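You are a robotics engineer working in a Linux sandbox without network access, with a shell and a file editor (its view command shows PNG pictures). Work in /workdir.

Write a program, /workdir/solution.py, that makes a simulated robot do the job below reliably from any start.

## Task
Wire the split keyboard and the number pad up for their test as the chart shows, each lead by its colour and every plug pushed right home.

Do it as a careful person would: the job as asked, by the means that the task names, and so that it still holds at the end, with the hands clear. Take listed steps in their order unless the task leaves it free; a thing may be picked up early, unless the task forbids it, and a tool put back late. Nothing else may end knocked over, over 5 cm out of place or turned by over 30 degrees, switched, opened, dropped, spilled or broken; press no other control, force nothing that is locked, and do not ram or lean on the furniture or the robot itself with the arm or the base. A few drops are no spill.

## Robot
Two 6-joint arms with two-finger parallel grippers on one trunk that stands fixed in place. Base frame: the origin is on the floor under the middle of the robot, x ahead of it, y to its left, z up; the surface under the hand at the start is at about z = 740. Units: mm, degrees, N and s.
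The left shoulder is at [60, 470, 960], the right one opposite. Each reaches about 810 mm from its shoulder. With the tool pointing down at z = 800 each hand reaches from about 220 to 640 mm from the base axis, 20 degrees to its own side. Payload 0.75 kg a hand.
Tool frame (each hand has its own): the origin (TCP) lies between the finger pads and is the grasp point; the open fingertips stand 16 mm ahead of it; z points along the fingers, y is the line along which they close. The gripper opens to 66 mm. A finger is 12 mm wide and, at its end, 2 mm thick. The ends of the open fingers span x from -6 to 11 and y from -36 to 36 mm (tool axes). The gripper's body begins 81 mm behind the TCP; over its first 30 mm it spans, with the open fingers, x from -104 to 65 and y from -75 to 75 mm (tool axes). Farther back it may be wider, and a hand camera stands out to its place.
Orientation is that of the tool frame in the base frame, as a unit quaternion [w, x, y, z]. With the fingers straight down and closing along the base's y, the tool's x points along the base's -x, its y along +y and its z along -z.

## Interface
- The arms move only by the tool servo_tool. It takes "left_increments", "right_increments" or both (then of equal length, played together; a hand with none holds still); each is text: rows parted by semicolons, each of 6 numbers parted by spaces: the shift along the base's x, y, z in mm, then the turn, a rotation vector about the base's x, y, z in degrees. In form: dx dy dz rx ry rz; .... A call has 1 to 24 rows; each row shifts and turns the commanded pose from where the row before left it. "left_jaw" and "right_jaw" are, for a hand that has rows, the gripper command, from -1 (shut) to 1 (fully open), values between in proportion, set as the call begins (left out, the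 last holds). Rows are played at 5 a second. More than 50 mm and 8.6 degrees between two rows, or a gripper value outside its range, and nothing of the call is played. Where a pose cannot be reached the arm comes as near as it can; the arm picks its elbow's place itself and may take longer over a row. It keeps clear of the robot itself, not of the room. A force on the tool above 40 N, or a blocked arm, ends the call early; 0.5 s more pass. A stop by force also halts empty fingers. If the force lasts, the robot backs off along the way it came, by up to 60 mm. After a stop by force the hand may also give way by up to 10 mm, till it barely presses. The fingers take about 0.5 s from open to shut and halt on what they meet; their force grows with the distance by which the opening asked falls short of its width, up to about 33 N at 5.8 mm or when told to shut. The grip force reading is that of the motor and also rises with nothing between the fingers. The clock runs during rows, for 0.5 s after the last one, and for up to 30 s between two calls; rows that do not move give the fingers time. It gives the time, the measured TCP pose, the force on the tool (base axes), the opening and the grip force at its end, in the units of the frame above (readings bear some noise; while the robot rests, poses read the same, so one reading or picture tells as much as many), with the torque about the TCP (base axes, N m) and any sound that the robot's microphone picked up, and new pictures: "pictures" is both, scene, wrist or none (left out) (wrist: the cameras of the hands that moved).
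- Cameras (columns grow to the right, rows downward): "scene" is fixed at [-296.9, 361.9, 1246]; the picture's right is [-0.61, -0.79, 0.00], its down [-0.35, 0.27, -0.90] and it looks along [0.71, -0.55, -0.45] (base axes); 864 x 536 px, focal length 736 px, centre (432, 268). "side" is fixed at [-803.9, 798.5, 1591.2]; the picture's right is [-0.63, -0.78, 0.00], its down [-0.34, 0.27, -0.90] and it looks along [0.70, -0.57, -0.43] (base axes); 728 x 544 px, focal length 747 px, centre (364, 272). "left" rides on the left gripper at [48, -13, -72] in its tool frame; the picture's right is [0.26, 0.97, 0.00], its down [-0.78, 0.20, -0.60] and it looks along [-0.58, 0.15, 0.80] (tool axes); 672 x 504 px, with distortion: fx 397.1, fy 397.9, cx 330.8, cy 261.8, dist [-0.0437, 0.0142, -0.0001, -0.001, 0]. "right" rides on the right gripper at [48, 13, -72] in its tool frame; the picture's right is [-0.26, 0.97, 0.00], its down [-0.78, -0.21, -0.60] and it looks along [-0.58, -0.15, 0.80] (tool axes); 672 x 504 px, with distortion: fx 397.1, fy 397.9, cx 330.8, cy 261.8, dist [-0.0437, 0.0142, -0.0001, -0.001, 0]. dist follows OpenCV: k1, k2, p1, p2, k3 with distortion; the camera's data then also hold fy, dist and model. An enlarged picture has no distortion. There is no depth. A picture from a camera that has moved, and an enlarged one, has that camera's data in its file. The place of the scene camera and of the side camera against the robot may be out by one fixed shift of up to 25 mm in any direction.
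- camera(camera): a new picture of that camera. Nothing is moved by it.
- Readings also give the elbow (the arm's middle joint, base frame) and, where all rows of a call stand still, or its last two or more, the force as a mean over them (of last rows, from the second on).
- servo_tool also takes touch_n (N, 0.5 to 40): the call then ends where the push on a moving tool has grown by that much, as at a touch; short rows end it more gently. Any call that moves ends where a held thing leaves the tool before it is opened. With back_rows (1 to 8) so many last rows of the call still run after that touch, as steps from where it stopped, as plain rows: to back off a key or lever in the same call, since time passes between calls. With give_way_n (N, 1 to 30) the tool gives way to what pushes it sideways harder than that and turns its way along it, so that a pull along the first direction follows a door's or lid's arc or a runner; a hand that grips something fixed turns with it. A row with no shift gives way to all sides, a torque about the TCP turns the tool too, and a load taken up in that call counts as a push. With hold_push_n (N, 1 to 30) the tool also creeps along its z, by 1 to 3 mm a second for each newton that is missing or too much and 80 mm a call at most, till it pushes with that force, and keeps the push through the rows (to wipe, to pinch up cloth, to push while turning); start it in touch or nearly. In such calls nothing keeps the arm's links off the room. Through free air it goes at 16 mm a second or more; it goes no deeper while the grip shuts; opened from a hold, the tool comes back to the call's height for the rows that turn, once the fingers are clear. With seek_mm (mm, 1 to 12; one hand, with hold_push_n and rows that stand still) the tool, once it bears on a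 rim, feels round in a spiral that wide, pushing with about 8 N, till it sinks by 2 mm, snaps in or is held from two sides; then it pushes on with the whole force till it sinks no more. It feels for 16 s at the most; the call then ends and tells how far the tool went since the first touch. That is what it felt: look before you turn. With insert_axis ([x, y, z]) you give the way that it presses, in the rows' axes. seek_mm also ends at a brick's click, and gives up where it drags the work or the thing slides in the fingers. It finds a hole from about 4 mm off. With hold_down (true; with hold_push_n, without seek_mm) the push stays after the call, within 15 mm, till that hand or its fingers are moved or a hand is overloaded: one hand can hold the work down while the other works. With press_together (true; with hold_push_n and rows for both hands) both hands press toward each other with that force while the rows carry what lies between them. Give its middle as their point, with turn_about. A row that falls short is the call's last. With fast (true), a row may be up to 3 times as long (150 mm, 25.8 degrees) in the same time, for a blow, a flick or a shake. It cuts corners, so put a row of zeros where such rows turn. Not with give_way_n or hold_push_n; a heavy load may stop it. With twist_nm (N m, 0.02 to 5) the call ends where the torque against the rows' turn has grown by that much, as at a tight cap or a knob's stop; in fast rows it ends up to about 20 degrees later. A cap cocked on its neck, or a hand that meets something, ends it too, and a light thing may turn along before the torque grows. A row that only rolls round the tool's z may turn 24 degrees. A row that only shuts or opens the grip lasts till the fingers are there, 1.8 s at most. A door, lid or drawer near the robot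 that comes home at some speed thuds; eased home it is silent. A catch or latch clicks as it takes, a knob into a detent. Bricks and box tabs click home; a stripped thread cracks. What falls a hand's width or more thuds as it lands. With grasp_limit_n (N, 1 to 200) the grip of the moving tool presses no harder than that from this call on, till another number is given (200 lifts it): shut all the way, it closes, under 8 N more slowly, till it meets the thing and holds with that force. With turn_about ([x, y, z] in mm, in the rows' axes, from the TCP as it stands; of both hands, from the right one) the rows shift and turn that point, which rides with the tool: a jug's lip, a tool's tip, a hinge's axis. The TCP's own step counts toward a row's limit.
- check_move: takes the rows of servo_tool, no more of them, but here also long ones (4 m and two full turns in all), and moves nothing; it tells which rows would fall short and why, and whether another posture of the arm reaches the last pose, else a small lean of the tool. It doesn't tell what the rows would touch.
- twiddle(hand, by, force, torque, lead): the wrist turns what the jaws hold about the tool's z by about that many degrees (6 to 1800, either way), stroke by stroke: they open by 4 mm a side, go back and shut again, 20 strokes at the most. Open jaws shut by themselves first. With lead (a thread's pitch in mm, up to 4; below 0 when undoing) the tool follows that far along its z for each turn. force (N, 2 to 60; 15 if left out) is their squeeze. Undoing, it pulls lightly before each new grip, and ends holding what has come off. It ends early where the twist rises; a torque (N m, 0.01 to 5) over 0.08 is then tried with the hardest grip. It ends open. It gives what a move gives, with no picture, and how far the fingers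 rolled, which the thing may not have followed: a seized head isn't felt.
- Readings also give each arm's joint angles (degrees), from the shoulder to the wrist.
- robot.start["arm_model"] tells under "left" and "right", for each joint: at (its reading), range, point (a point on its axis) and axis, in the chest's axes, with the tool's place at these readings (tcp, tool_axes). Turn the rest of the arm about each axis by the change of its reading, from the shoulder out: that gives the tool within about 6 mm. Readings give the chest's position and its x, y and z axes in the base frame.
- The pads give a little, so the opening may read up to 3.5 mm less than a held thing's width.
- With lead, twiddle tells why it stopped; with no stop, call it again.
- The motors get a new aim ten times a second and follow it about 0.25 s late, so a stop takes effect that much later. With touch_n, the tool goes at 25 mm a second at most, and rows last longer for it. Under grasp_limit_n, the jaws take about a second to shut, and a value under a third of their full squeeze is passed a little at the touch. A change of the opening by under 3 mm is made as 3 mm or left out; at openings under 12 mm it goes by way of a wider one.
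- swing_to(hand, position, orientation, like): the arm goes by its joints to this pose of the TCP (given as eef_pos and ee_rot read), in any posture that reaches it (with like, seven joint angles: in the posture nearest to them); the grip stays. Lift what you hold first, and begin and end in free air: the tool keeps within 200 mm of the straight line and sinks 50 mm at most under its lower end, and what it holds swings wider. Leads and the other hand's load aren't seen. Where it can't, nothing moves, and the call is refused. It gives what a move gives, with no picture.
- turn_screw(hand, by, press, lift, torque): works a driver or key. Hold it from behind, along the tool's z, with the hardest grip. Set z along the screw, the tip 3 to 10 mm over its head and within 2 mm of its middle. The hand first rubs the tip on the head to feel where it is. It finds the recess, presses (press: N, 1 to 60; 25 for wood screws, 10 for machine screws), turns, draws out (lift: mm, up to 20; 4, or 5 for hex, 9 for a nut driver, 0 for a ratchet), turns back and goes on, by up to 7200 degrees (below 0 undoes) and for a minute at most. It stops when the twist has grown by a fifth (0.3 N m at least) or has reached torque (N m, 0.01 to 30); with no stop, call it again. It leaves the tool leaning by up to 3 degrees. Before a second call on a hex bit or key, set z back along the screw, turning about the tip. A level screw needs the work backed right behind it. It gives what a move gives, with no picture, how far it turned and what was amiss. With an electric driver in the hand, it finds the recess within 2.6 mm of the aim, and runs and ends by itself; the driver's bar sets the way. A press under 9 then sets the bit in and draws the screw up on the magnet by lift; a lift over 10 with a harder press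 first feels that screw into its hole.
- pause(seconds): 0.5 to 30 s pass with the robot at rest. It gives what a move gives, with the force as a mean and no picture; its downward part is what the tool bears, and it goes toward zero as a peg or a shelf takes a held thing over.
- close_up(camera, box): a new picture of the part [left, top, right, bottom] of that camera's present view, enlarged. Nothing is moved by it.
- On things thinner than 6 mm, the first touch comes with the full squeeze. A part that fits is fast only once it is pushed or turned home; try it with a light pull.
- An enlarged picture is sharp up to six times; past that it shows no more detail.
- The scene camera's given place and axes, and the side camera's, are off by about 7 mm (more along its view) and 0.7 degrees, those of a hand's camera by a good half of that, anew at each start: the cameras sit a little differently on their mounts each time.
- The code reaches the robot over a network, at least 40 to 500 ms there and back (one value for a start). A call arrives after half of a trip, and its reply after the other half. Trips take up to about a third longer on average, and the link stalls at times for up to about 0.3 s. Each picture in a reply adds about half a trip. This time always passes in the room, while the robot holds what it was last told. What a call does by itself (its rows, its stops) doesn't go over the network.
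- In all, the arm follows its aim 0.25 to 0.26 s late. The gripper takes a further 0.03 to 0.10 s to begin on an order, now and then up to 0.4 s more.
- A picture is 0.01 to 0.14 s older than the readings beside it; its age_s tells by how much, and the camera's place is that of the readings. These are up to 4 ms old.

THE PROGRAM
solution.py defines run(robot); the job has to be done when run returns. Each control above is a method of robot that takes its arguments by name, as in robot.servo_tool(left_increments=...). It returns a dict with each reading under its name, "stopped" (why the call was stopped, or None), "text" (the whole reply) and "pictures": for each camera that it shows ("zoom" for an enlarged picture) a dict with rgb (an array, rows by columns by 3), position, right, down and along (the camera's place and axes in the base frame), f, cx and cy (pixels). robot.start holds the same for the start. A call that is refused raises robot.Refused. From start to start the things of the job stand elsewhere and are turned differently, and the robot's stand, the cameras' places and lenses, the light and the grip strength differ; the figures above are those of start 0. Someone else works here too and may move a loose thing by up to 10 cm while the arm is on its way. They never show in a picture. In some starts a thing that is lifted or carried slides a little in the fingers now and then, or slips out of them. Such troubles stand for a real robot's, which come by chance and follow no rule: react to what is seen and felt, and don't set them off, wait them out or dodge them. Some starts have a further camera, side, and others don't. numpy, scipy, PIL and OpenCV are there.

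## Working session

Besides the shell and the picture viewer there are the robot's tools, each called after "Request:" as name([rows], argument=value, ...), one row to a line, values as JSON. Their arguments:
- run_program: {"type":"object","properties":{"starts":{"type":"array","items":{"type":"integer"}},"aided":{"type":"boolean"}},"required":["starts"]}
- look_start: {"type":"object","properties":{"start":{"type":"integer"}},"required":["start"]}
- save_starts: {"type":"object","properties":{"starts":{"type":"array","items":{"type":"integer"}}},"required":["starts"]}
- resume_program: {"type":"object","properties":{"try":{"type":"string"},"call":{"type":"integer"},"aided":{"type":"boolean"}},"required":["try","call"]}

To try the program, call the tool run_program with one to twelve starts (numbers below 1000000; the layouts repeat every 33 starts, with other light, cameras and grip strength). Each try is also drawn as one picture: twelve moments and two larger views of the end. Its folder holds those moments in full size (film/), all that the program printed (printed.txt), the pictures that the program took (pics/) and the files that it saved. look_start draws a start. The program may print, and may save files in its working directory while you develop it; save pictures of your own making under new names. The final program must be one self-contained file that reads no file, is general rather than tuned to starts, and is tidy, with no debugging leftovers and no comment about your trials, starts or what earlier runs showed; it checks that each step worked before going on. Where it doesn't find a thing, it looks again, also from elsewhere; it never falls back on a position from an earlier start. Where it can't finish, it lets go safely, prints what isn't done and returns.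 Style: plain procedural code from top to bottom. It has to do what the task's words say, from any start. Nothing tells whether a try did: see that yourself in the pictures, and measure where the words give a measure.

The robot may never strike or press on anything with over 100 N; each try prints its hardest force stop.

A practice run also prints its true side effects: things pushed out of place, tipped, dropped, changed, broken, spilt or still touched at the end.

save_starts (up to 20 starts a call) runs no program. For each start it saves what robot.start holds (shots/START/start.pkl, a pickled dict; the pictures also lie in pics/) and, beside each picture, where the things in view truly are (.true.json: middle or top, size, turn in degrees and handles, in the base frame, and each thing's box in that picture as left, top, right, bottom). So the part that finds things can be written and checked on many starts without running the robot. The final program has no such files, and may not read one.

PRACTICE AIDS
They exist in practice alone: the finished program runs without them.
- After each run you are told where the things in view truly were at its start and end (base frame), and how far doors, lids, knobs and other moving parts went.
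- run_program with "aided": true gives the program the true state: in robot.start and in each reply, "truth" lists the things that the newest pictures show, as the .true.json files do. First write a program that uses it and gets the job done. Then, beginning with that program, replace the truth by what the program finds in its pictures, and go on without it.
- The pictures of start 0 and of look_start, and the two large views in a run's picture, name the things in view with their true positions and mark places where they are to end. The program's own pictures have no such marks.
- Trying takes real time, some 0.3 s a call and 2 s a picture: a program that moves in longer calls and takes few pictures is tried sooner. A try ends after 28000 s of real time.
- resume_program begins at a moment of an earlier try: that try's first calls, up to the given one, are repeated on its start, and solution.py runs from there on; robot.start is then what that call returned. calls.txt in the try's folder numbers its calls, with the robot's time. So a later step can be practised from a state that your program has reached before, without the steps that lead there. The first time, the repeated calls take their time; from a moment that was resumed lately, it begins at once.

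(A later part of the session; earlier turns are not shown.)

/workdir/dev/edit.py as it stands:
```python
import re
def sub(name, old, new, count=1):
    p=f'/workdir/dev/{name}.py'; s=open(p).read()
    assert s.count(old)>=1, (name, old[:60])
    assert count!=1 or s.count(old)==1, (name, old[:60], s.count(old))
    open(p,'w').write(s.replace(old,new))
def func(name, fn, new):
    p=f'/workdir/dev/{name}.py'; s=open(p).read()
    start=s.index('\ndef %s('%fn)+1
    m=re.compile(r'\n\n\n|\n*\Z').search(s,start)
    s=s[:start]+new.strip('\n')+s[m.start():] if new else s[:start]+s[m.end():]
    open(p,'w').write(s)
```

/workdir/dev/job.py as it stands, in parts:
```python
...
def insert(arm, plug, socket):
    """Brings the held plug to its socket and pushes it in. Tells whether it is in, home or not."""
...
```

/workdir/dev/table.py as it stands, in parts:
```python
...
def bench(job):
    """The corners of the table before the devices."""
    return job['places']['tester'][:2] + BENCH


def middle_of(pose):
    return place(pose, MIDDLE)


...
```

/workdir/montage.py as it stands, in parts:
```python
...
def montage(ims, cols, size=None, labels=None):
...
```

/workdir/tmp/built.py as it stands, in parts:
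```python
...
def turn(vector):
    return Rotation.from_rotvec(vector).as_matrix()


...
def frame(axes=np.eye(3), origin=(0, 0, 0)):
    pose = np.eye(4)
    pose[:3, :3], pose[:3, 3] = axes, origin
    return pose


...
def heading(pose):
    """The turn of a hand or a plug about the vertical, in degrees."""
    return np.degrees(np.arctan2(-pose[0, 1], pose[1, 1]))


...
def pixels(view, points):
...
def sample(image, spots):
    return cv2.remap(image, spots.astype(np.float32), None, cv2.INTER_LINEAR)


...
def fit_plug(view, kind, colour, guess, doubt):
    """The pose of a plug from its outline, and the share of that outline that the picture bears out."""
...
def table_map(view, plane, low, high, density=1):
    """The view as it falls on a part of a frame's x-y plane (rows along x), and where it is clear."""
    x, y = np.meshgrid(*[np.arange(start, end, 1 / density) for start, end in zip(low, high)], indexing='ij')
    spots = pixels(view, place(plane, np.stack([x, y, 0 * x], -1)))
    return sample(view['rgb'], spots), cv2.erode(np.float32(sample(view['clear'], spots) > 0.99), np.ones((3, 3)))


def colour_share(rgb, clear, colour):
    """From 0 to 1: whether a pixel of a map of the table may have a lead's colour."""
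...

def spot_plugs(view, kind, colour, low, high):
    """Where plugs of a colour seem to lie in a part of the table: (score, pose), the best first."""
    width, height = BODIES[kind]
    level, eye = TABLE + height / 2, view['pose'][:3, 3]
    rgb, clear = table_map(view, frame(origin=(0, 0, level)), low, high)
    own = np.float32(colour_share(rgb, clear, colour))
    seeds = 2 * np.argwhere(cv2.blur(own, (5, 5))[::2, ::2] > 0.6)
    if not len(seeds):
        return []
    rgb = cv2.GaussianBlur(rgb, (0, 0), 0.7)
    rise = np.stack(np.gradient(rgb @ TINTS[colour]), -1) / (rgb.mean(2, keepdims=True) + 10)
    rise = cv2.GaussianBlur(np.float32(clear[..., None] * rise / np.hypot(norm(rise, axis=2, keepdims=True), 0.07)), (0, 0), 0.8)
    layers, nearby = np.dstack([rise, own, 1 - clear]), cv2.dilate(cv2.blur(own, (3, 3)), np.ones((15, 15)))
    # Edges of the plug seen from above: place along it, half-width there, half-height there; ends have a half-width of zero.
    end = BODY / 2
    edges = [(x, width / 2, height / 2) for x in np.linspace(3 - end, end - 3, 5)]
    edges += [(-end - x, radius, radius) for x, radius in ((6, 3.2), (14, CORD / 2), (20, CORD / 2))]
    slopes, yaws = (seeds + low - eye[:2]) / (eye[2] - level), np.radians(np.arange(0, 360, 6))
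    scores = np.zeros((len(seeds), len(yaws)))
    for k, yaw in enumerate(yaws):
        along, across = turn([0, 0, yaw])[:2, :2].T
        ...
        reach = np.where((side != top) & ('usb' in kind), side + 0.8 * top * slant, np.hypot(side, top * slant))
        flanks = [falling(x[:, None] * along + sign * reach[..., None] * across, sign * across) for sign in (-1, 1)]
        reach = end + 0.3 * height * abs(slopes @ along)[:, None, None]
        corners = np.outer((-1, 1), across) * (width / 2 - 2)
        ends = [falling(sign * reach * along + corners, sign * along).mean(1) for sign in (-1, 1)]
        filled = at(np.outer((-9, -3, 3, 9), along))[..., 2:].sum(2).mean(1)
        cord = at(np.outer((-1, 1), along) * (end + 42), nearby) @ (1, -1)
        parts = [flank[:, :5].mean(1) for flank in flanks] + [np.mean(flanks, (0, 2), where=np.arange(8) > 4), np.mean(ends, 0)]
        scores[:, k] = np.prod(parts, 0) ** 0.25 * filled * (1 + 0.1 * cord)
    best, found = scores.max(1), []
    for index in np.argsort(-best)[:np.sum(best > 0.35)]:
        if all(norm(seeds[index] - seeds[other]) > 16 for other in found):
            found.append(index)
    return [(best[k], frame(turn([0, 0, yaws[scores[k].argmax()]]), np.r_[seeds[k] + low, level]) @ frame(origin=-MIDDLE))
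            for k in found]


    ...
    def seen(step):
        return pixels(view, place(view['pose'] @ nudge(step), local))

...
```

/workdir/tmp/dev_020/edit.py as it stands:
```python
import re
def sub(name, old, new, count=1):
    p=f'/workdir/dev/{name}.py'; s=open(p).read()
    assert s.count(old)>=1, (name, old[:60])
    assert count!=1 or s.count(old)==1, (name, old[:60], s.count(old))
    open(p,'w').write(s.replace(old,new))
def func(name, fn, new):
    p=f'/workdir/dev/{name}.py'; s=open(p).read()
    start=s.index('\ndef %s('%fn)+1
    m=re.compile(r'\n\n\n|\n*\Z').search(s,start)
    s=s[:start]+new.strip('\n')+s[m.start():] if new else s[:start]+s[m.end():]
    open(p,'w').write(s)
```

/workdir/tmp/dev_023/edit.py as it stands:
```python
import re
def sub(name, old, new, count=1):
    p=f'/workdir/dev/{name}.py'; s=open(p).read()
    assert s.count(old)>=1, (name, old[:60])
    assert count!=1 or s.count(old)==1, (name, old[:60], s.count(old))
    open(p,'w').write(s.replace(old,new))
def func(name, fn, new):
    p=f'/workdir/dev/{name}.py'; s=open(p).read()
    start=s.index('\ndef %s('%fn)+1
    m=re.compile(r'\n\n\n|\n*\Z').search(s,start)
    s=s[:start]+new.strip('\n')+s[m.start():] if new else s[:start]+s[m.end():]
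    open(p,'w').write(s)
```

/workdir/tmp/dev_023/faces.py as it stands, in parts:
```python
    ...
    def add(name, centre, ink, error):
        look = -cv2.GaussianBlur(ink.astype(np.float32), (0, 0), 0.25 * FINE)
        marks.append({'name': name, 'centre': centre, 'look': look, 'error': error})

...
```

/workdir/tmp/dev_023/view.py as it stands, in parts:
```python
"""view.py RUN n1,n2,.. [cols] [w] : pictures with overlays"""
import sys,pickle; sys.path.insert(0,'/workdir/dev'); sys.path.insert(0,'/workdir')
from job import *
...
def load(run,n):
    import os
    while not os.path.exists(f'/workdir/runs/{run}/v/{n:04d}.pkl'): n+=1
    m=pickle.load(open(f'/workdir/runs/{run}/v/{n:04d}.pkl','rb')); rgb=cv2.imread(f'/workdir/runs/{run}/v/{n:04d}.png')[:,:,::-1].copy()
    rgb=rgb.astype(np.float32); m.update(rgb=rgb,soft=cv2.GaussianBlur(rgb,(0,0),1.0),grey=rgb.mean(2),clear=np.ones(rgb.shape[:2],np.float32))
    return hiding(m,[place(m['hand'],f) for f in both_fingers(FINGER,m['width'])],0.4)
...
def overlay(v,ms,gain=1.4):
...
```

View /workdir/tmp/m.png

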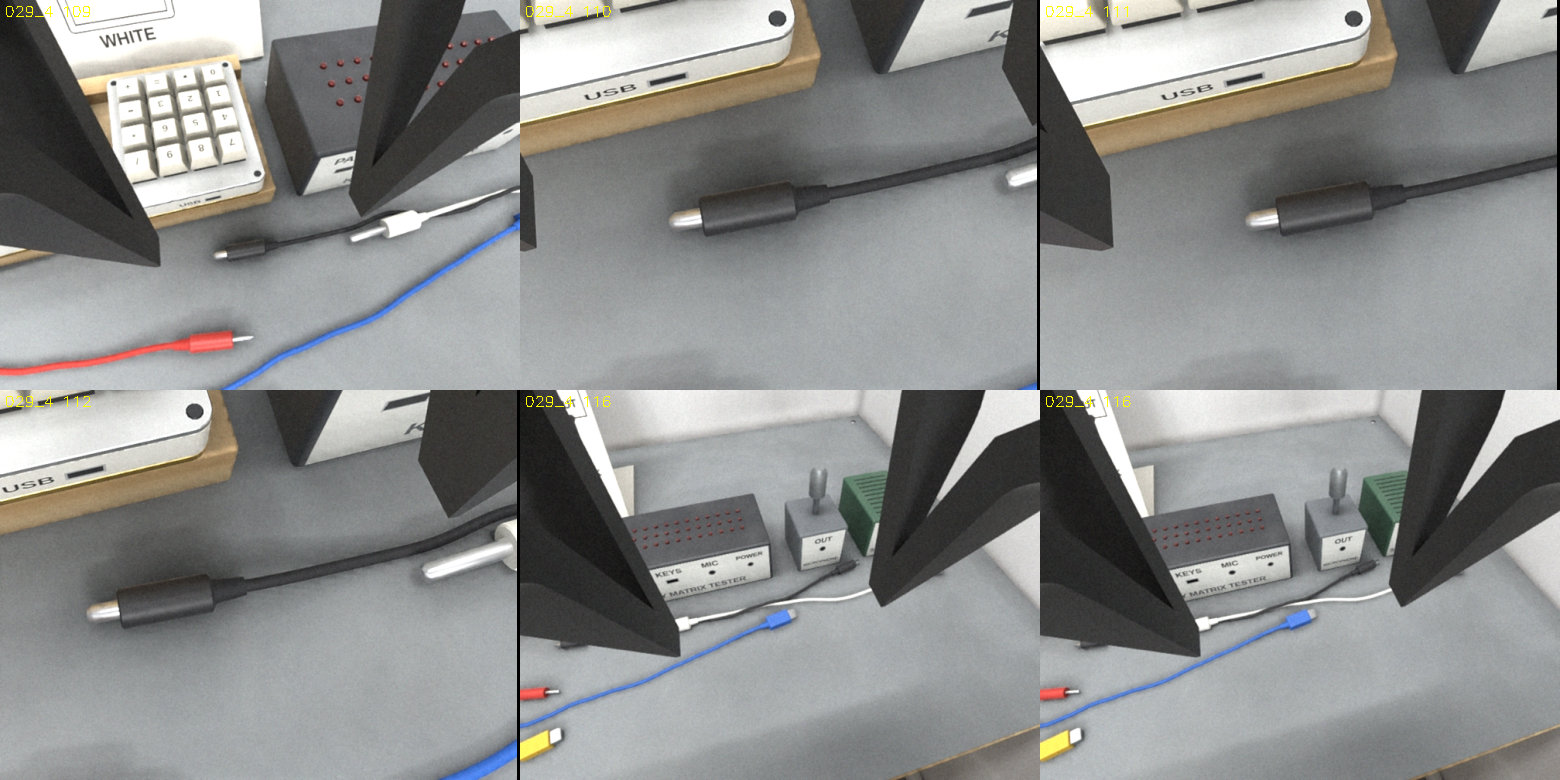

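```bash
cd /workdir; cat > dev/r5.py <<'EOF'
import sys; sys.path.insert(0,'/workdir/dev')
from view import *
run,n=sys.argv[1].replace('_','_start'),int(sys.argv[2]); point=np.array([float(sys.argv[3]),float(sys.argv[4]),746])
v,near=load(run,n),load(run,n+1)
low,high=np.int32(point[:2]-115),np.int32(point[:2]+115)
spots=[(s,p) for s,p in spot_plugs(v,'power','black',low,high) if norm(middle_of(p)[:2]-point[:2])<55]
ims=[]
rgb,clear=table_map(v,frame(origin=(0,0,746)),low,high); own=colour_share(rgb,clear,'black')
ims.append(np.uint8(np.clip(rgb[:,:,::-1],0,255))[::-1,::-1]); ims.append(np.uint8(np.dstack([own]*3)*255)[::-1,::-1])
for s,g in spots[:1]:
  for guess in (g,g@frame(turn([0,0,np.pi]),2*MIDDLE)):
    for hd in (10,0.5):
        p,q=fit_plug(near,'power','black',guess,np.r_[10,10,hd,np.radians([3,3,10])])
        print('%.2f'%s,middle_of(guess),'%.0f'%heading(guess),hd,middle_of(p),'%.1f'%heading(p),'%.2f'%q)
        ims.append(overlay(near,[(near['n'],'plug',{'kind':'power','pose':p})],1))
cv2.imwrite('/workdir/tmp/m.png',montage(ims,3,(520,390),['']*len(ims)))
EOF
python dev/r5.py 029_4 109 483 -122
```

```text
0.49 [ 488.   -133.    745.93] 78 10 [ 494.09 -133.54  712.21] 75.9 0.19
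0.49 [ 488.   -133.    745.93] 78 0.5 [ 488.11 -131.11  745.74] 80.5 0.17
0.49 [ 488.   -133.    745.93] -102 10 [ 491.02 -135.94  727.79] -97.5 0.19
0.49 [ 488.   -133.    745.93] -102 0.5 [ 488.12 -132.98  745.81] -96.7 0.15
```

View /workdir/tmp/m.png

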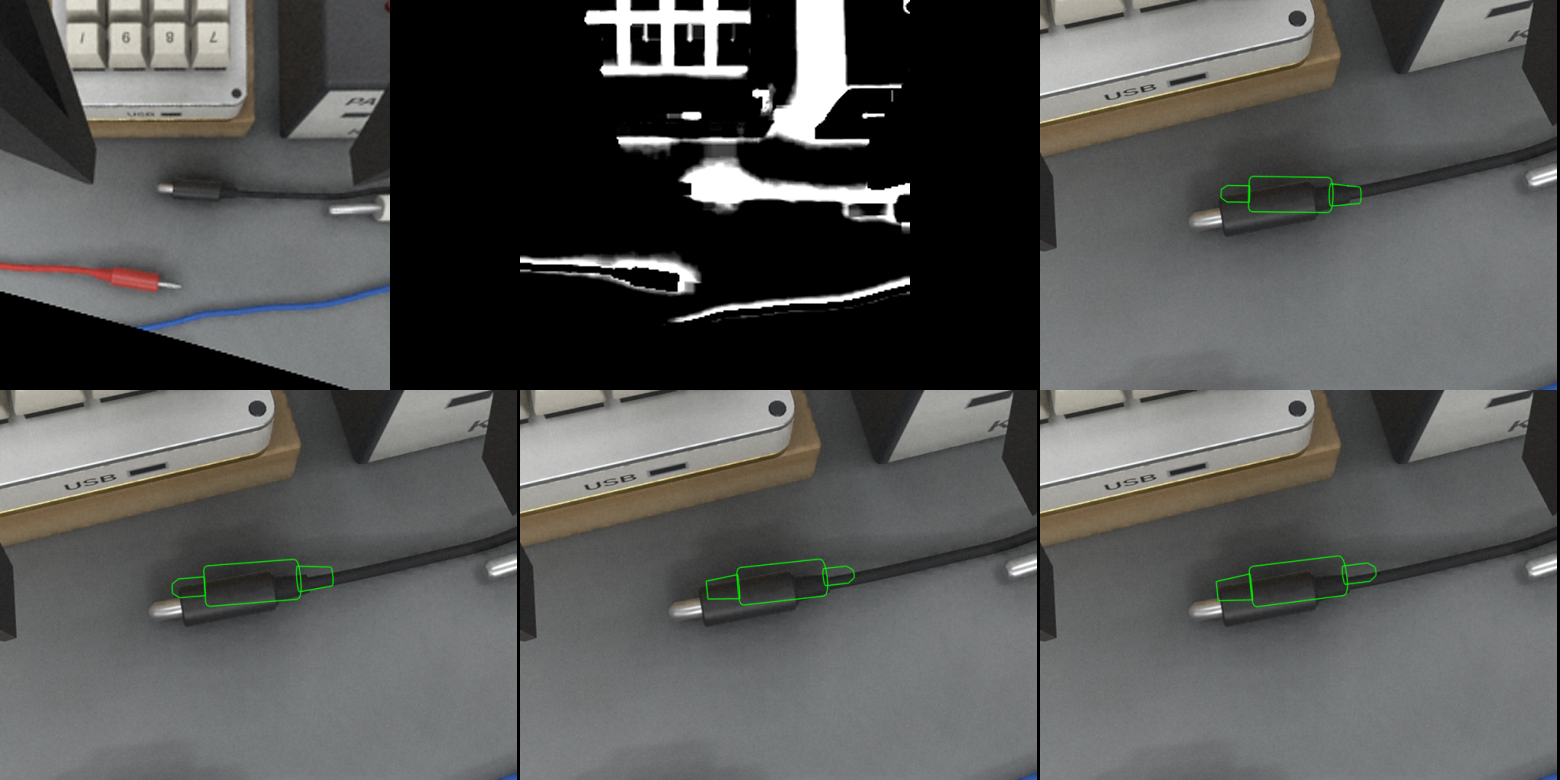

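```bash
cd /workdir; cat > dev/r6.py <<'EOF'
"""benchmark: spotting plugs in wide views, against truth"""
import sys,glob,re,os; sys.path.insert(0,'/workdir/dev')
from view import *
import plugs
def cases(colour):
    out=[]
    for d in sorted(glob.glob('/workdir/runs/02[239]_*')):
        run=os.path.basename(d); n=0; seen=set()
        L=open(d+'/out.txt').read().split('\n')
        job,_=pickle.load(open(sorted(glob.glob(d+'/cp_*'))[0],'rb'))
        for l in L:
            m=re.match(r'    #(\d+)',l)
            if m: n=int(m.group(1))
            if l.startswith('down on '+colour) or (l.startswith('overview') and n<140):
                v=load(run,n+1)
                if v['n']!=n+1 or not v['truth']: continue
                T=[t for t in v['truth'] if t['name'].startswith(colour) and 'plug' in t['name'] and t['centre'][2]<756]
                T=[t for t in T if sample(v['clear'],pixels(v,np.array([[t['centre']]])))[0,0]>0.9]
                key=(l[:4],tuple(tuple(np.round(t['centre'])) for t in T),tuple(np.round(v['pose'][:3,3]/30)))
                if T and key not in seen: seen.add(key); out.append((run,n+1,l[:4],T,bench(job)))
    return out
if __name__=='__main__':
    colour=sys.argv[1]; f='/workdir/tmp/cases_%s.pkl'%colour
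    if not os.path.exists(f): pickle.dump(cases(colour),open(f,'wb'))
    res={'down':[],'over':[]}
    for run,n,tag,T,B in pickle.load(open(f,'rb')):
        v=load(run,n); c=np.mean([t['centre'] for t in T],0)[:2]
        kind=' '.join(T[0]['name'].split()[1:-1])
        low,high=np.clip(v['hand'][:2,3]+np.outer((-1,1),(1,1))*(190 if tag=='down' else 330),*(B+[(-50,0),(70,50)]))
        spots=spot_plugs(v,kind,colour,np.int32(low),np.int32(high))
        d=lambda p,t:norm(middle_of(p)[:2]-t['centre'][:2])
        false=[s for s,p in spots if min(d(p,t) for t in T)>20]
        for t in T:
            if not((t['centre'][:2]>low+25)&(t['centre'][:2]<high-25)).all(): continue
            hit=[(s,d(p,t),(heading(p)-t['yaw']-90+180)%360-180) for s,p in spots if d(p,t)<20]
            s,e,y=hit[0] if hit else (0,99,0)
            res[tag].append((s,max(false,default=0),sum(f>s for f in false),e,abs(y)>40))
            if len(sys.argv)>2 and (sum(f>s for f in false)>0 or s<0.45): print(run,n,tag,np.int32(t['centre']),'%.2f %.1f %.0f'%(s,e,y),np.round(false[:3],2))
    for tag,r in res.items():
        r=np.array(r,float); print(tag,len(r),'score pct',np.percentile(r[:,0],[5,15,50]).round(2),'false',np.percentile(r[:,1],[50,85,95]).round(2),'missed',(r[:,0]==0).sum(),'beaten',(r[:,2]>0).sum(),'by3',(r[:,2]>2).sum(),'reversed',r[:,4].sum())
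EOF
time python dev/r6.py black v | tail -70
```

```text
022_start1 183 down [ 266 -234  746] 0.00 99.0 0 [0.52 0.51 0.44]
022_start1 213 down [ 266 -234  746] 0.00 99.0 0 [0.53 0.53 0.45]
022_start1 653 down [ 357 -208  746] 0.53 7.3 0 [0.58 0.48 0.43]
022_start19 115 down [ 349 -217  746] 0.50 3.6 -3 [0.51 0.45 0.44]
022_start3 105 over [ 360 -109  746] 0.37 1.4 14 [0.52 0.49 0.47]
022_start3 107 down [ 360 -109  746] 0.55 5.1 2 [0.57 0.49 0.48]
022_start31 106 down [ 336 -177  746] 0.46 8.2 2 [0.55 0.47 0.44]
022_start31 167 down [ 342 -271  746] 0.39 2.0 -7 [0.51 0.38 0.38]
022_start31 174 down [ 342 -271  746] 0.51 2.0 -1 [0.54 0.43 0.41]
023_start32 94 over [ 246 -116  746] 0.00 99.0 0 [0.6  0.57 0.55]
023_start4 72 over [ 507 -479  746] 0.48 3.6 5 [0.57 0.52 0.52]
023_start4 103 down [ 489 -130  746] 0.48 4.1 -8 [0.55 0.49 0.44]
023_start4 132 over [ 507 -479  746] 0.43 3.6 5 [0.51 0.49 0.49]
023_start4 164 down [ 507 -479  746] 0.44 3.2 -1 [0.51 0.47 0.41]
023_start4 271 down [ 479 -482  746] 0.58 4.5 174 [0.59 0.47 0.44]
023_start4 395 down [ 480 -137  746] 0.46 1.0 0 [0.53 0.5  0.49]
023_start6 110 down [ 481 -208  746] 0.56 5.4 2 [0.56 0.45 0.41]
029_start12 165 down [ 332 -510  746] 0.39 10.8 -4 [0.53 0.48 0.43]
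029_start14 76 over [ 462 -241  746] 0.53 18.0 -173 [0.56 0.52 0.5 ]
029_start14 78 over [ 462 -241  746] 0.50 17.1 -161 [0.52 0.51 0.49]
029_start14 97 over [ 462 -241  746] 0.52 11.3 13 [0.59 0.5  0.5 ]
029_start14 106 over [ 462 -241  746] 0.49 10.0 -179 [0.57 0.5  0.48]
029_start14 110 down [ 462 -241  746] 0.48 7.1 1 [0.55 0.49 0.43]
029_start14 178 down [ 462 -240  746] 0.44 3.6 -168 [0.54 0.51 0.43]
029_start14 187 down [ 462 -240  746] 0.45 3.6 -168 [0.54 0.48 0.48]
029_start14 211 down [ 463 -238  746] 0.46 6.4 0 [0.53 0.48 0.46]
029_start17 116 down [ 459 -228  746] 0.43 8.1 -170 [0.5  0.41 0.35]
029_start17 130 down [ 459 -228  746] 0.49 14.9 -170 [0.67 0.61 0.59]
029_start4 73 over [ 507 -479  746] 0.49 5.4 5 [0.53 0.52 0.51]
029_start4 109 down [ 489 -130  746] 0.50 2.0 -8 [0.52 0.51 0.47]
029_start4 134 over [ 507 -479  746] 0.51 5.4 5 [0.54 0.47 0.47]
029_start4 145 down [ 507 -479  746] 0.41 19.1 173 [0.52 0.46 0.45]
029_start4 344 down [ 488 -147  746] 0.46 3.2 -7 [0.53 0.52 0.5 ]
029_start4 882 down [ 446 -154  747] 0.47 8.1 4 [0.53 0.48 0.44]
029_start6 110 down [ 481 -208  746] 0.53 6.1 2 [0.53 0.45 0.42]
down 134 score pct [0.44 0.49 0.61] false [0.52 0.55 0.58] missed 2 beaten 25 by3 8 reversed 10.0
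over 94 score pct [0.49 0.57 0.72] false [0.52 0.56 0.59] missed 1 beaten 10 by3 5 reversed 4.0
real	0m54.475s
user	0m53.907s
sys	0m0.516s
```

```bash
cd /workdir/dev; python - <<'EOF'
from edit import *
sub('plugs', """    rise = np.stack(np.gradient(rgb @ TINTS[colour]), -1) / (rgb.mean(2, keepdims=True) + 10)
    rise = cv2.GaussianBlur(np.float32(clear[..., None] * rise / np.hypot(norm(rise, axis=2, keepdims=True), 0.07)), (0, 0), 0.8)
""", """    light = rgb.mean(2, keepdims=True) + 10
    rise = clear[..., None] * np.stack(np.gradient(rgb @ TINTS[colour]), -1) / light
    rise = rise - P['hp'] * cv2.GaussianBlur(np.clip(rise, -0.05, 0.05), (0, 0), P['s'])  # shadows have soft edges
    rise = cv2.GaussianBlur(np.float32(rise / np.hypot(norm(rise, axis=2, keepdims=True), P['c'])), (0, 0), 0.8)
""")
sub('plugs', """        scores[:, k] = np.prod(parts, 0) ** 0.25 * filled * (1 + 0.1 * cord)
""", """        scores[:, k] = np.prod(parts, 0) ** 0.25 * filled * (1 + 0.1 * cord)
        if colour == 'black' and P['pin']:  # only its bright pin tells it from a shadow or a gap
            lights = at(np.outer((end + 4, end + 4, end + 4, -6, 0, 6), along) + np.outer((0, -6, 6, 0, 0, 0), across), light)
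            scores[:, k] *= np.interp(lights[:, 0] / lights[:, 3:].mean(1), (1.1, 1.7), (0.6, 1.0)) * np.interp(lights[:, 0] / lights[:, 1:3].max(1), (0.9, 1.2), (1, P['pin']))
""")
sub('plugs', """def spot_plugs(""", """P = dict(hp=0, s=3, c=0.07, pin=0)
def spot_plugs(""")
sub('r6', """    res={'down':[],'over':[]}
""", """    res={'down':[],'over':[]}; plugs.P.update(eval('dict(%s)'%os.environ.get('P','')))
""")
EOF
cd ..; (for p in "pin=1" "pin=1.2" ; do echo $p; P=$p python dev/r6.py black; done) > tmp/o1 & (for p in "hp=1" "hp=1,pin=1.2,c=0.05" ; do echo $p; P=$p python dev/r6.py black; done) > tmp/o2; wait; cat tmp/o1 tmp/o2
```

```text
pin=1
down 134 score pct [0.41 0.46 0.61] false [0.48 0.53 0.55] missed 2 beaten 18 by3 4 reversed 7.0
over 94 score pct [0.4  0.46 0.69] false [0.47 0.52 0.57] missed 1 beaten 13 by3 6 reversed 4.0
pin=1.2
down 134 score pct [0.48 0.55 0.72] false [0.5  0.56 0.6 ] missed 2 beaten 15 by3 2 reversed 6.0
over 94 score pct [0.41 0.48 0.79] false [0.48 0.55 0.6 ] missed 1 beaten 11 by3 7 reversed 2.0
hp=1
down 134 score pct [0.   0.39 0.51] false [0.39 0.44 0.47] missed 9 beaten 17 by3 0 reversed 6.0
over 94 score pct [0.4  0.5  0.63] false [0.41 0.46 0.48] missed 2 beaten 7 by3 2 reversed 4.0
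hp=1,pin=1.2,c=0.05
down 134 score pct [0.41 0.51 0.66] false [0.38 0.45 0.5 ] missed 3 beaten 8 by3 0 reversed 6.0
over 94 score pct [0.38 0.47 0.77] false [0.4  0.46 0.51] missed 1 beaten 9 by3 4 reversed 4.0/workdir/dev/plugs.py:164: RuntimeWarning: invalid value encountered in divide
  scores[:, k] *= np.interp(lights[:, 0] / lights[:, 3:].mean(1), (1.1, 1.7), (0.6, 1.0)) * np.interp(lights[:, 0] / lights[:, 1:3].max(1), (0.9, 1.2), (1, P['pin']))
/workdir/dev/plugs.py:164: RuntimeWarning: divide by zero encountered in divide
  scores[:, k] *= np.interp(lights[:, 0] / lights[:, 3:].mean(1), (1.1, 1.7), (0.6, 1.0)) * np.interp(lights[:, 0] / lights[:, 1:3].max(1), (0.9, 1.2), (1, P['pin']))
/workdir/dev/plugs.py:164: RuntimeWarning: invalid value encountered in divide
  scores[:, k] *= np.interp(lights[:, 0] / lights[:, 3:].mean(1), (1.1, 1.7), (0.6, 1.0)) * np.interp(lights[:, 0] / lights[:, 1:3].max(1), (0.9, 1.2), (1, P['pin']))
/workdir/dev/plugs.py:164: RuntimeWarning: divide by zero encountered in divide
  scores[:, k] *= np.interp(lights[:, 0] / lights[:, 3:].mean(1), (1.1, 1.7), (0.6, 1.0)) * np.interp(lights[:, 0] / lights[:, 1:3].max(1), (0.9, 1.2), (1, P['pin']))
/workdir/dev/plugs.py:164: RuntimeWarning: invalid value encountered in divide
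  scores[:, k] *= np.interp(lights[:, 0] / lights[:, 3:].mean(1), (1.1, 1.7), (0.6, 1.0)) * np.interp(lights[:, 0] / lights[:, 1:3].max(1), (0.9, 1.2), (1, P['pin']))
/workdir/dev/plugs.py:164: RuntimeWarning: divide by zero encountered in divide
  scores[:, k] *= np.interp(lights[:, 0] / lights[:, 3:].mean(1), (1.1, 1.7), (0.6, 1.0)) * np.interp(lights[:, 0] / lights[:, 1:3].max(1), (0.9, 1.2), (1, P['pin']))
```

```bash
cd /workdir; df -h . | tail -1; wc -l dev/{faces,plugs,fingers,motion,devices,table,job}.py; cat dev/plugs.py
```

```text
/dev/vda        252G   31G   51G  39% /
  286 dev/faces.py
  205 dev/plugs.py
   38 dev/fingers.py
  246 dev/motion.py
  174 dev/devices.py
  409 dev/table.py
  312 dev/job.py
 1670 total
from faces import *  # DEV

# ---------------------------------------------------------------- the plugs
# A plug's frame: origin in its shoulder, where the pin leaves the body; x toward the tip, z up.

TABLE = 740.0
BODY, BOOT = 28.0, 10.0  # the lengths of a plug's body and of the boot behind it
MIDDLE = np.array([-BODY / 2, 0, 0])
CORD = 4.5  # the thickness of a lead
ON_EDGE = ' on edge'  # a flat plug that stands on its narrow side counts as a kind of its own
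BODIES = {'small jack': (10.87, 10.87), 'large jack': (14.83, 14.83), 'power': (11.86, 11.86),  # width, height
          'narrow usb': (15, 8.9), 'narrow usb on edge': (8.9, 15), 'wide usb': (16, 9.9), 'wide usb on edge': (9.9, 16)}
PINS = {'small jack': (14, 3.4, 3.4), 'large jack': (30, 6.25, 6.25), 'power': (9.5, 5.5, 5.5),  # length, width, height
        'narrow usb': (6.5, 8.3, 2.6), 'narrow usb on edge': (6.5, 2.6, 8.3), 'wide usb': (9, 12, 4.6), 'wide usb on edge': (9, 4.6, 12)}
LEADS = {'black': 353, 'white': 334, 'yellow': 332, 'blue': 481, 'red': 308}  # how far apart the middles of a lead's plugs can lie
TINTS = {'red': (1, -1, 0), 'yellow': (0, 1, -1), 'blue': (-1, 0, 1),
         'white': (1 / 3, 1 / 3, 1 / 3), 'black': (-1 / 3, -1 / 3, -1 / 3)}  # mixes of red, green and blue that grow with each colour


def plug_parts(kind):
    """The corner points of the convex parts of a plug: body, boot and pin."""
    (width, height), (length, broad, thick) = BODIES[kind], PINS[kind]
    angles = np.radians(np.arange(0, 360, 15) + 7.5)
    circle = np.stack([np.cos(angles), np.sin(angles)], 1)

    def ring(x, width, height, radius):
        return np.c_[np.full(len(angles), x), np.sign(circle) * [width / 2 - radius, height / 2 - radius] + radius * circle]

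    flat = 'usb' in kind
    bevel = 1.4 if flat else 1.1
    body = [ring(x, width - 2 * less, height - 2 * less, (bevel if flat else width / 2) - less)
            for depth, less in ((0, bevel), (0.3 * bevel, 0.3 * bevel), (bevel, 0)) for x in (-depth, depth - BODY)]
    boot = [ring(x, 2 * radius, 2 * radius, radius) for x, radius in ((-BODY, 3.8), (-BODY - BOOT, 2.8))]
    pin = [ring(x, broad - 2 * less, thick - 2 * less, 0.1 if flat else broad / 2 - less)
           for x, less in ((0, 0), (length - 2, 0), (length, 0.7 if flat else 0.25 * broad))]
    return [np.vstack(part) for part in (body, boot, pin)]


def outline(view, pose, parts, spacing):
    """Points on the visible outline of a plug, their outward directions in the picture, and which lie on the pin."""
    shown = [pixels(view, place(pose, part)).astype(np.float32) for part in parts]
    hulls = [cv2.convexHull(spots, returnPoints=False)[:, 0] for spots in shown]
    rims = [spots[hull] for spots, hull in zip(shown, hulls)]
    from_ahead = place(inverse(pose), view['pose'][:3, 3])[0] > 0
    rows = []
    for index, (part, hull, rim) in enumerate(zip(parts, hulls, rims)):
        covers = rims[:1] if index else rims[1:2 + from_ahead]
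        ring = np.vstack([rim, rim[:1]])
        run = np.r_[0, np.cumsum(norm(np.diff(ring, axis=0), axis=1))]
        for at in np.arange(spacing / 2, run[-1], spacing):
            k = np.searchsorted(run, at) - 1
            share = (at - run[k]) / (run[k + 1] - run[k])
            out = (ring[k + 1] - ring[k])[::-1] * [1, -1] / (run[k + 1] - run[k])
            probe = tuple(map(float, ring[k] + share * (ring[k + 1] - ring[k]) + 2 * out))
            point = part[hull[k]] * (1 - share) + part[hull[(k + 1) % len(hull)]] * share
            if point[0] > 0.5 - BODY - BOOT and all(cv2.pointPolygonTest(cover, probe, False) < 0 for cover in covers):
                rows.append(np.r_[point, out, index])
    rows = np.reshape(rows, (-1, 6))
    return rows[:, :3], rows[:, 3:5], rows[:, 5] == 2


def find_edges(view, colour, spots, outs, on_pin, reach):
    """For each point of an outline: where the nearest sharp edge lies, how sharp it is (0 to 1), and whether it is in view."""
    steps = np.arange(-int(reach) - 2, int(reach) + 3)
    sides = np.stack([-outs[:, 1], outs[:, 0]], 1)
    grid = spots[:, None] + steps[None, :, None] * outs[:, None]
    rgb = np.mean([cv2.remap(view['soft'], (grid + k * sides[:, None]).astype(np.float32), None, cv2.INTER_LINEAR,
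                             borderMode=cv2.BORDER_REPLICATE) for k in (-3, -1.5, 0, 1.5, 3)], 0)
    level, own = rgb.mean(2), rgb @ TINTS[colour]
    fall = np.where(on_pin[:, None], abs(level[:, :-2] - level[:, 2:]), own[:, :-2] - own[:, 2:]) / (level.mean(1, keepdims=True) + 15)
    crests = np.clip(fall[:, 1:-1], 0, None) * (fall[:, 1:-1] >= fall[:, :-2]) * (fall[:, 1:-1] > fall[:, 2:])
    best = np.argmax(np.sqrt(crests) * np.exp(-0.5 * (steps[2:-2] / reach) ** 2), 1)
    rows = np.arange(len(spots))
    before, at, after = (fall[rows, best + k] for k in range(3))
    offset = steps[2:-2][best] + np.clip(0.5 * (before - after) / (before - 2 * at + after - 1e-9), -1, 1)
    shown = sample(view['clear'], spots[:, None] + np.array([-3, 3])[:, None] * outs[:, None]).min(1) > 0.99
    return spots + outs * offset[:, None], shown * crests[rows, best] ** 2 / (crests[rows, best] ** 2 + 0.06 ** 2), shown


def fit_plug(view, kind, colour, guess, doubt):
    """The pose of a plug from its outline, and the share of that outline that the picture bears out."""
    parts, middle, step = plug_parts(kind), frame(origin=MIDDLE), np.zeros(6)

    def posed(step):
        return guess @ middle @ nudge(step) @ inverse(middle)

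    def offsets(step):
        return ((pixels(view, place(posed(step), points)) - edges) * outs).sum(1) / scale

    for reach in (3, 2, 1.5, 1, 0.6, 0.4):
        scale = view['focal'][0] / norm(posed(step)[:3, 3] - view['pose'][:3, 3])
        points, outs, on_pin = outline(view, posed(step), parts, 1.2 * scale)
        if len(points) < 8:
            return guess, 0.0
        edges, sharp, shown = find_edges(view, colour, pixels(view, place(posed(step), points)), outs, on_pin, max(2, reach * scale))
        weight = sharp * np.where(on_pin, 0.6 if 'usb' in kind else 0.3, 1) / (reach / 4)
        step = solve(lambda step: (offsets(step) * weight)[:, None], step, doubt, 2)
    return posed(step), (sharp * np.exp(-0.5 * (offsets(step) / max(0.25, 0.9 / scale)) ** 2)).sum() / max(shown.sum(), 0.3 * len(shown))


def table_map(view, plane, low, high, density=1):
    """The view as it falls on a part of a frame's x-y plane (rows along x), and where it is clear."""
    x, y = np.meshgrid(*[np.arange(start, end, 1 / density) for start, end in zip(low, high)], indexing='ij')
    spots = pixels(view, place(plane, np.stack([x, y, 0 * x], -1)))
    return sample(view['rgb'], spots), cv2.erode(np.float32(sample(view['clear'], spots) > 0.99), np.ones((3, 3)))


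def colour_share(rgb, clear, colour):
    """From 0 to 1: whether a pixel of a map of the table may have a lead's colour."""
    light = rgb.mean(2)
    if colour not in ('white', 'black'):
        return clear * np.clip((rgb @ TINTS[colour] / (light + 8) - (0.5 if colour == 'red' else 0.3)) / 0.2, 0, 1)
    plain = clear * np.clip((0.45 - np.ptp(rgb, axis=2) / (light + 15)) / 0.1, 0, 1)
    sign = 1 if colour == 'white' else -1
    even = cv2.morphologyEx(clear * sign * np.log((cv2.blur(light, (3, 3)) + 8) / (np.median(light) + 8)), cv2.MORPH_CLOSE, np.ones((7, 7)))
    return plain * np.clip((cv2.morphologyEx(even, cv2.MORPH_TOPHAT, np.ones((35, 35))) - 0.08) / 0.15, 0, 1)


P = dict(hp=0, s=3, c=0.07, pin=0)
def spot_plugs(view, kind, colour, low, high):
    """Where plugs of a colour seem to lie in a part of the table: (score, pose), the best first."""
    width, height = BODIES[kind]
    level, eye = TABLE + height / 2, view['pose'][:3, 3]
    rgb, clear = table_map(view, frame(origin=(0, 0, level)), low, high)
    own = np.float32(colour_share(rgb, clear, colour))
    seeds = 2 * np.argwhere(cv2.blur(own, (5, 5))[::2, ::2] > 0.6)
    if not len(seeds):
        return []
    rgb = cv2.GaussianBlur(rgb, (0, 0), 0.7)
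    light = rgb.mean(2, keepdims=True) + 10
    rise = clear[..., None] * np.stack(np.gradient(rgb @ TINTS[colour]), -1) / light
    rise = rise - P['hp'] * cv2.GaussianBlur(np.clip(rise, -0.05, 0.05), (0, 0), P['s'])  # shadows have soft edges
    rise = cv2.GaussianBlur(np.float32(rise / np.hypot(norm(rise, axis=2, keepdims=True), P['c'])), (0, 0), 0.8)
    layers, nearby = np.dstack([rise, own, 1 - clear]), cv2.dilate(cv2.blur(own, (3, 3)), np.ones((15, 15)))
    # Edges of the plug seen from above: place along it, half-width there, half-height there; ends have a half-width of zero.
    end = BODY / 2
    edges = [(x, width / 2, height / 2) for x in np.linspace(3 - end, end - 3, 5)]
    edges += [(-end - x, radius, radius) for x, radius in ((6, 3.2), (14, CORD / 2), (20, CORD / 2))]
    slopes, yaws = (seeds + low - eye[:2]) / (eye[2] - level), np.radians(np.arange(0, 360, 6))
    scores = np.zeros((len(seeds), len(yaws)))
    for k, yaw in enumerate(yaws):
        along, across = turn([0, 0, yaw])[:2, :2].T

        def at(points, image=layers):
            return sample(image, (seeds[:, None] + points)[..., ::-1])

        def falling(points, out):
            seen = at(points)
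            return np.clip(-seen[..., :2] @ out, 0, 1) + 0.25 * seen[..., 3]

        x, side, top = np.transpose(edges)
        slant = abs(slopes @ across)[:, None]
        reach = np.where((side != top) & ('usb' in kind), side + 0.8 * top * slant, np.hypot(side, top * slant))
        flanks = [falling(x[:, None] * along + sign * reach[..., None] * across, sign * across) for sign in (-1, 1)]
        reach = end + 0.3 * height * abs(slopes @ along)[:, None, None]
        corners = np.outer((-1, 1), across) * (width / 2 - 2)
        ends = [falling(sign * reach * along + corners, sign * along).mean(1) for sign in (-1, 1)]
        filled = at(np.outer((-9, -3, 3, 9), along))[..., 2:].sum(2).mean(1)
        cord = at(np.outer((-1, 1), along) * (end + 42), nearby) @ (1, -1)
        parts = [flank[:, :5].mean(1) for flank in flanks] + [np.mean(flanks, (0, 2), where=np.arange(8) > 4), np.mean(ends, 0)]
        scores[:, k] = np.prod(parts, 0) ** 0.25 * filled * (1 + 0.1 * cord)
        if colour == 'black' and P['pin']:  # only its bright pin tells it from a shadow or a gap
            lights = at(np.outer((end + 4, end + 4, end + 4, -6, 0, 6), along) + np.outer((0, -6, 6, 0, 0, 0), across), light)
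            scores[:, k] *= np.interp(lights[:, 0] / lights[:, 3:].mean(1), (1.1, 1.7), (0.6, 1.0)) * np.interp(lights[:, 0] / lights[:, 1:3].max(1), (0.9, 1.2), (1, P['pin']))
    best, found = scores.max(1), []
    for index in np.argsort(-best)[:np.sum(best > 0.35)]:
        if all(norm(seeds[index] - seeds[other]) > 16 for other in found):
            found.append(index)
    return [(best[k], frame(turn([0, 0, yaws[scores[k].argmax()]]), np.r_[seeds[k] + low, level]) @ frame(origin=-MIDDLE))
            for k in found]


def level_frame(pose):
    return frame(turn([0, 0, np.radians(heading(pose))]), pose[:3, 3])


def roll_of(pose):
    """The turn of a plug about its own axis, in degrees."""
    return np.degrees(np.arctan2(pose[2, 1], pose[2, 2]))


def clutter_around(plug, views):
    """The points, in a plug's level frame, where other things have sharp edges; the first view that shows a place counts."""
    parts = [place(plug['pose'], part) for part in plug_parts(plug['kind'])]
    sharp, known = False, False
    for view in views:
        rgb, clear = table_map(hiding(view, parts, 0.4), level_frame(plug['pose']), (-160, -120), (60, 120), 2)
        steep = 2 * np.hypot(*np.gradient(np.log(cv2.GaussianBlur(rgb, (0, 0), 0.7) + 12), axis=(0, 1))).max(2)
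        clear = cv2.erode(clear, np.ones((2, 2))) > 0
        sharp, known = np.where(known, sharp, clear & (steep > 0.2)), known | clear
    return np.argwhere(sharp) / 2 + (-160, -120)


def cover_on(view, kind, pose):
    """For each small spot of a plug's back that shows another colour, how far it lies behind the shoulder."""
    width, height = BODIES[kind]
    rgb, clear = table_map(view, pose @ frame(origin=(0, 0, 0.4 * height)), (2 - BODY, -0.35 * width), (-1.5, 0.35 * width), 2)
    shade = np.log(rgb + 25)
    shade -= np.median(shade[clear == clear.max()], 0)
    return BODY - 2 - np.nonzero(clear * ((np.ptp(shade, axis=2) > 0.52) | (abs(shade.mean(2)) > 0.75)))[0] / 2


def is_covered(cover, behind):
    """Whether another lead lies on a plug at a grip or behind it, where the fingers would catch it."""
    return np.sum(cover > behind - 8) > 60
```

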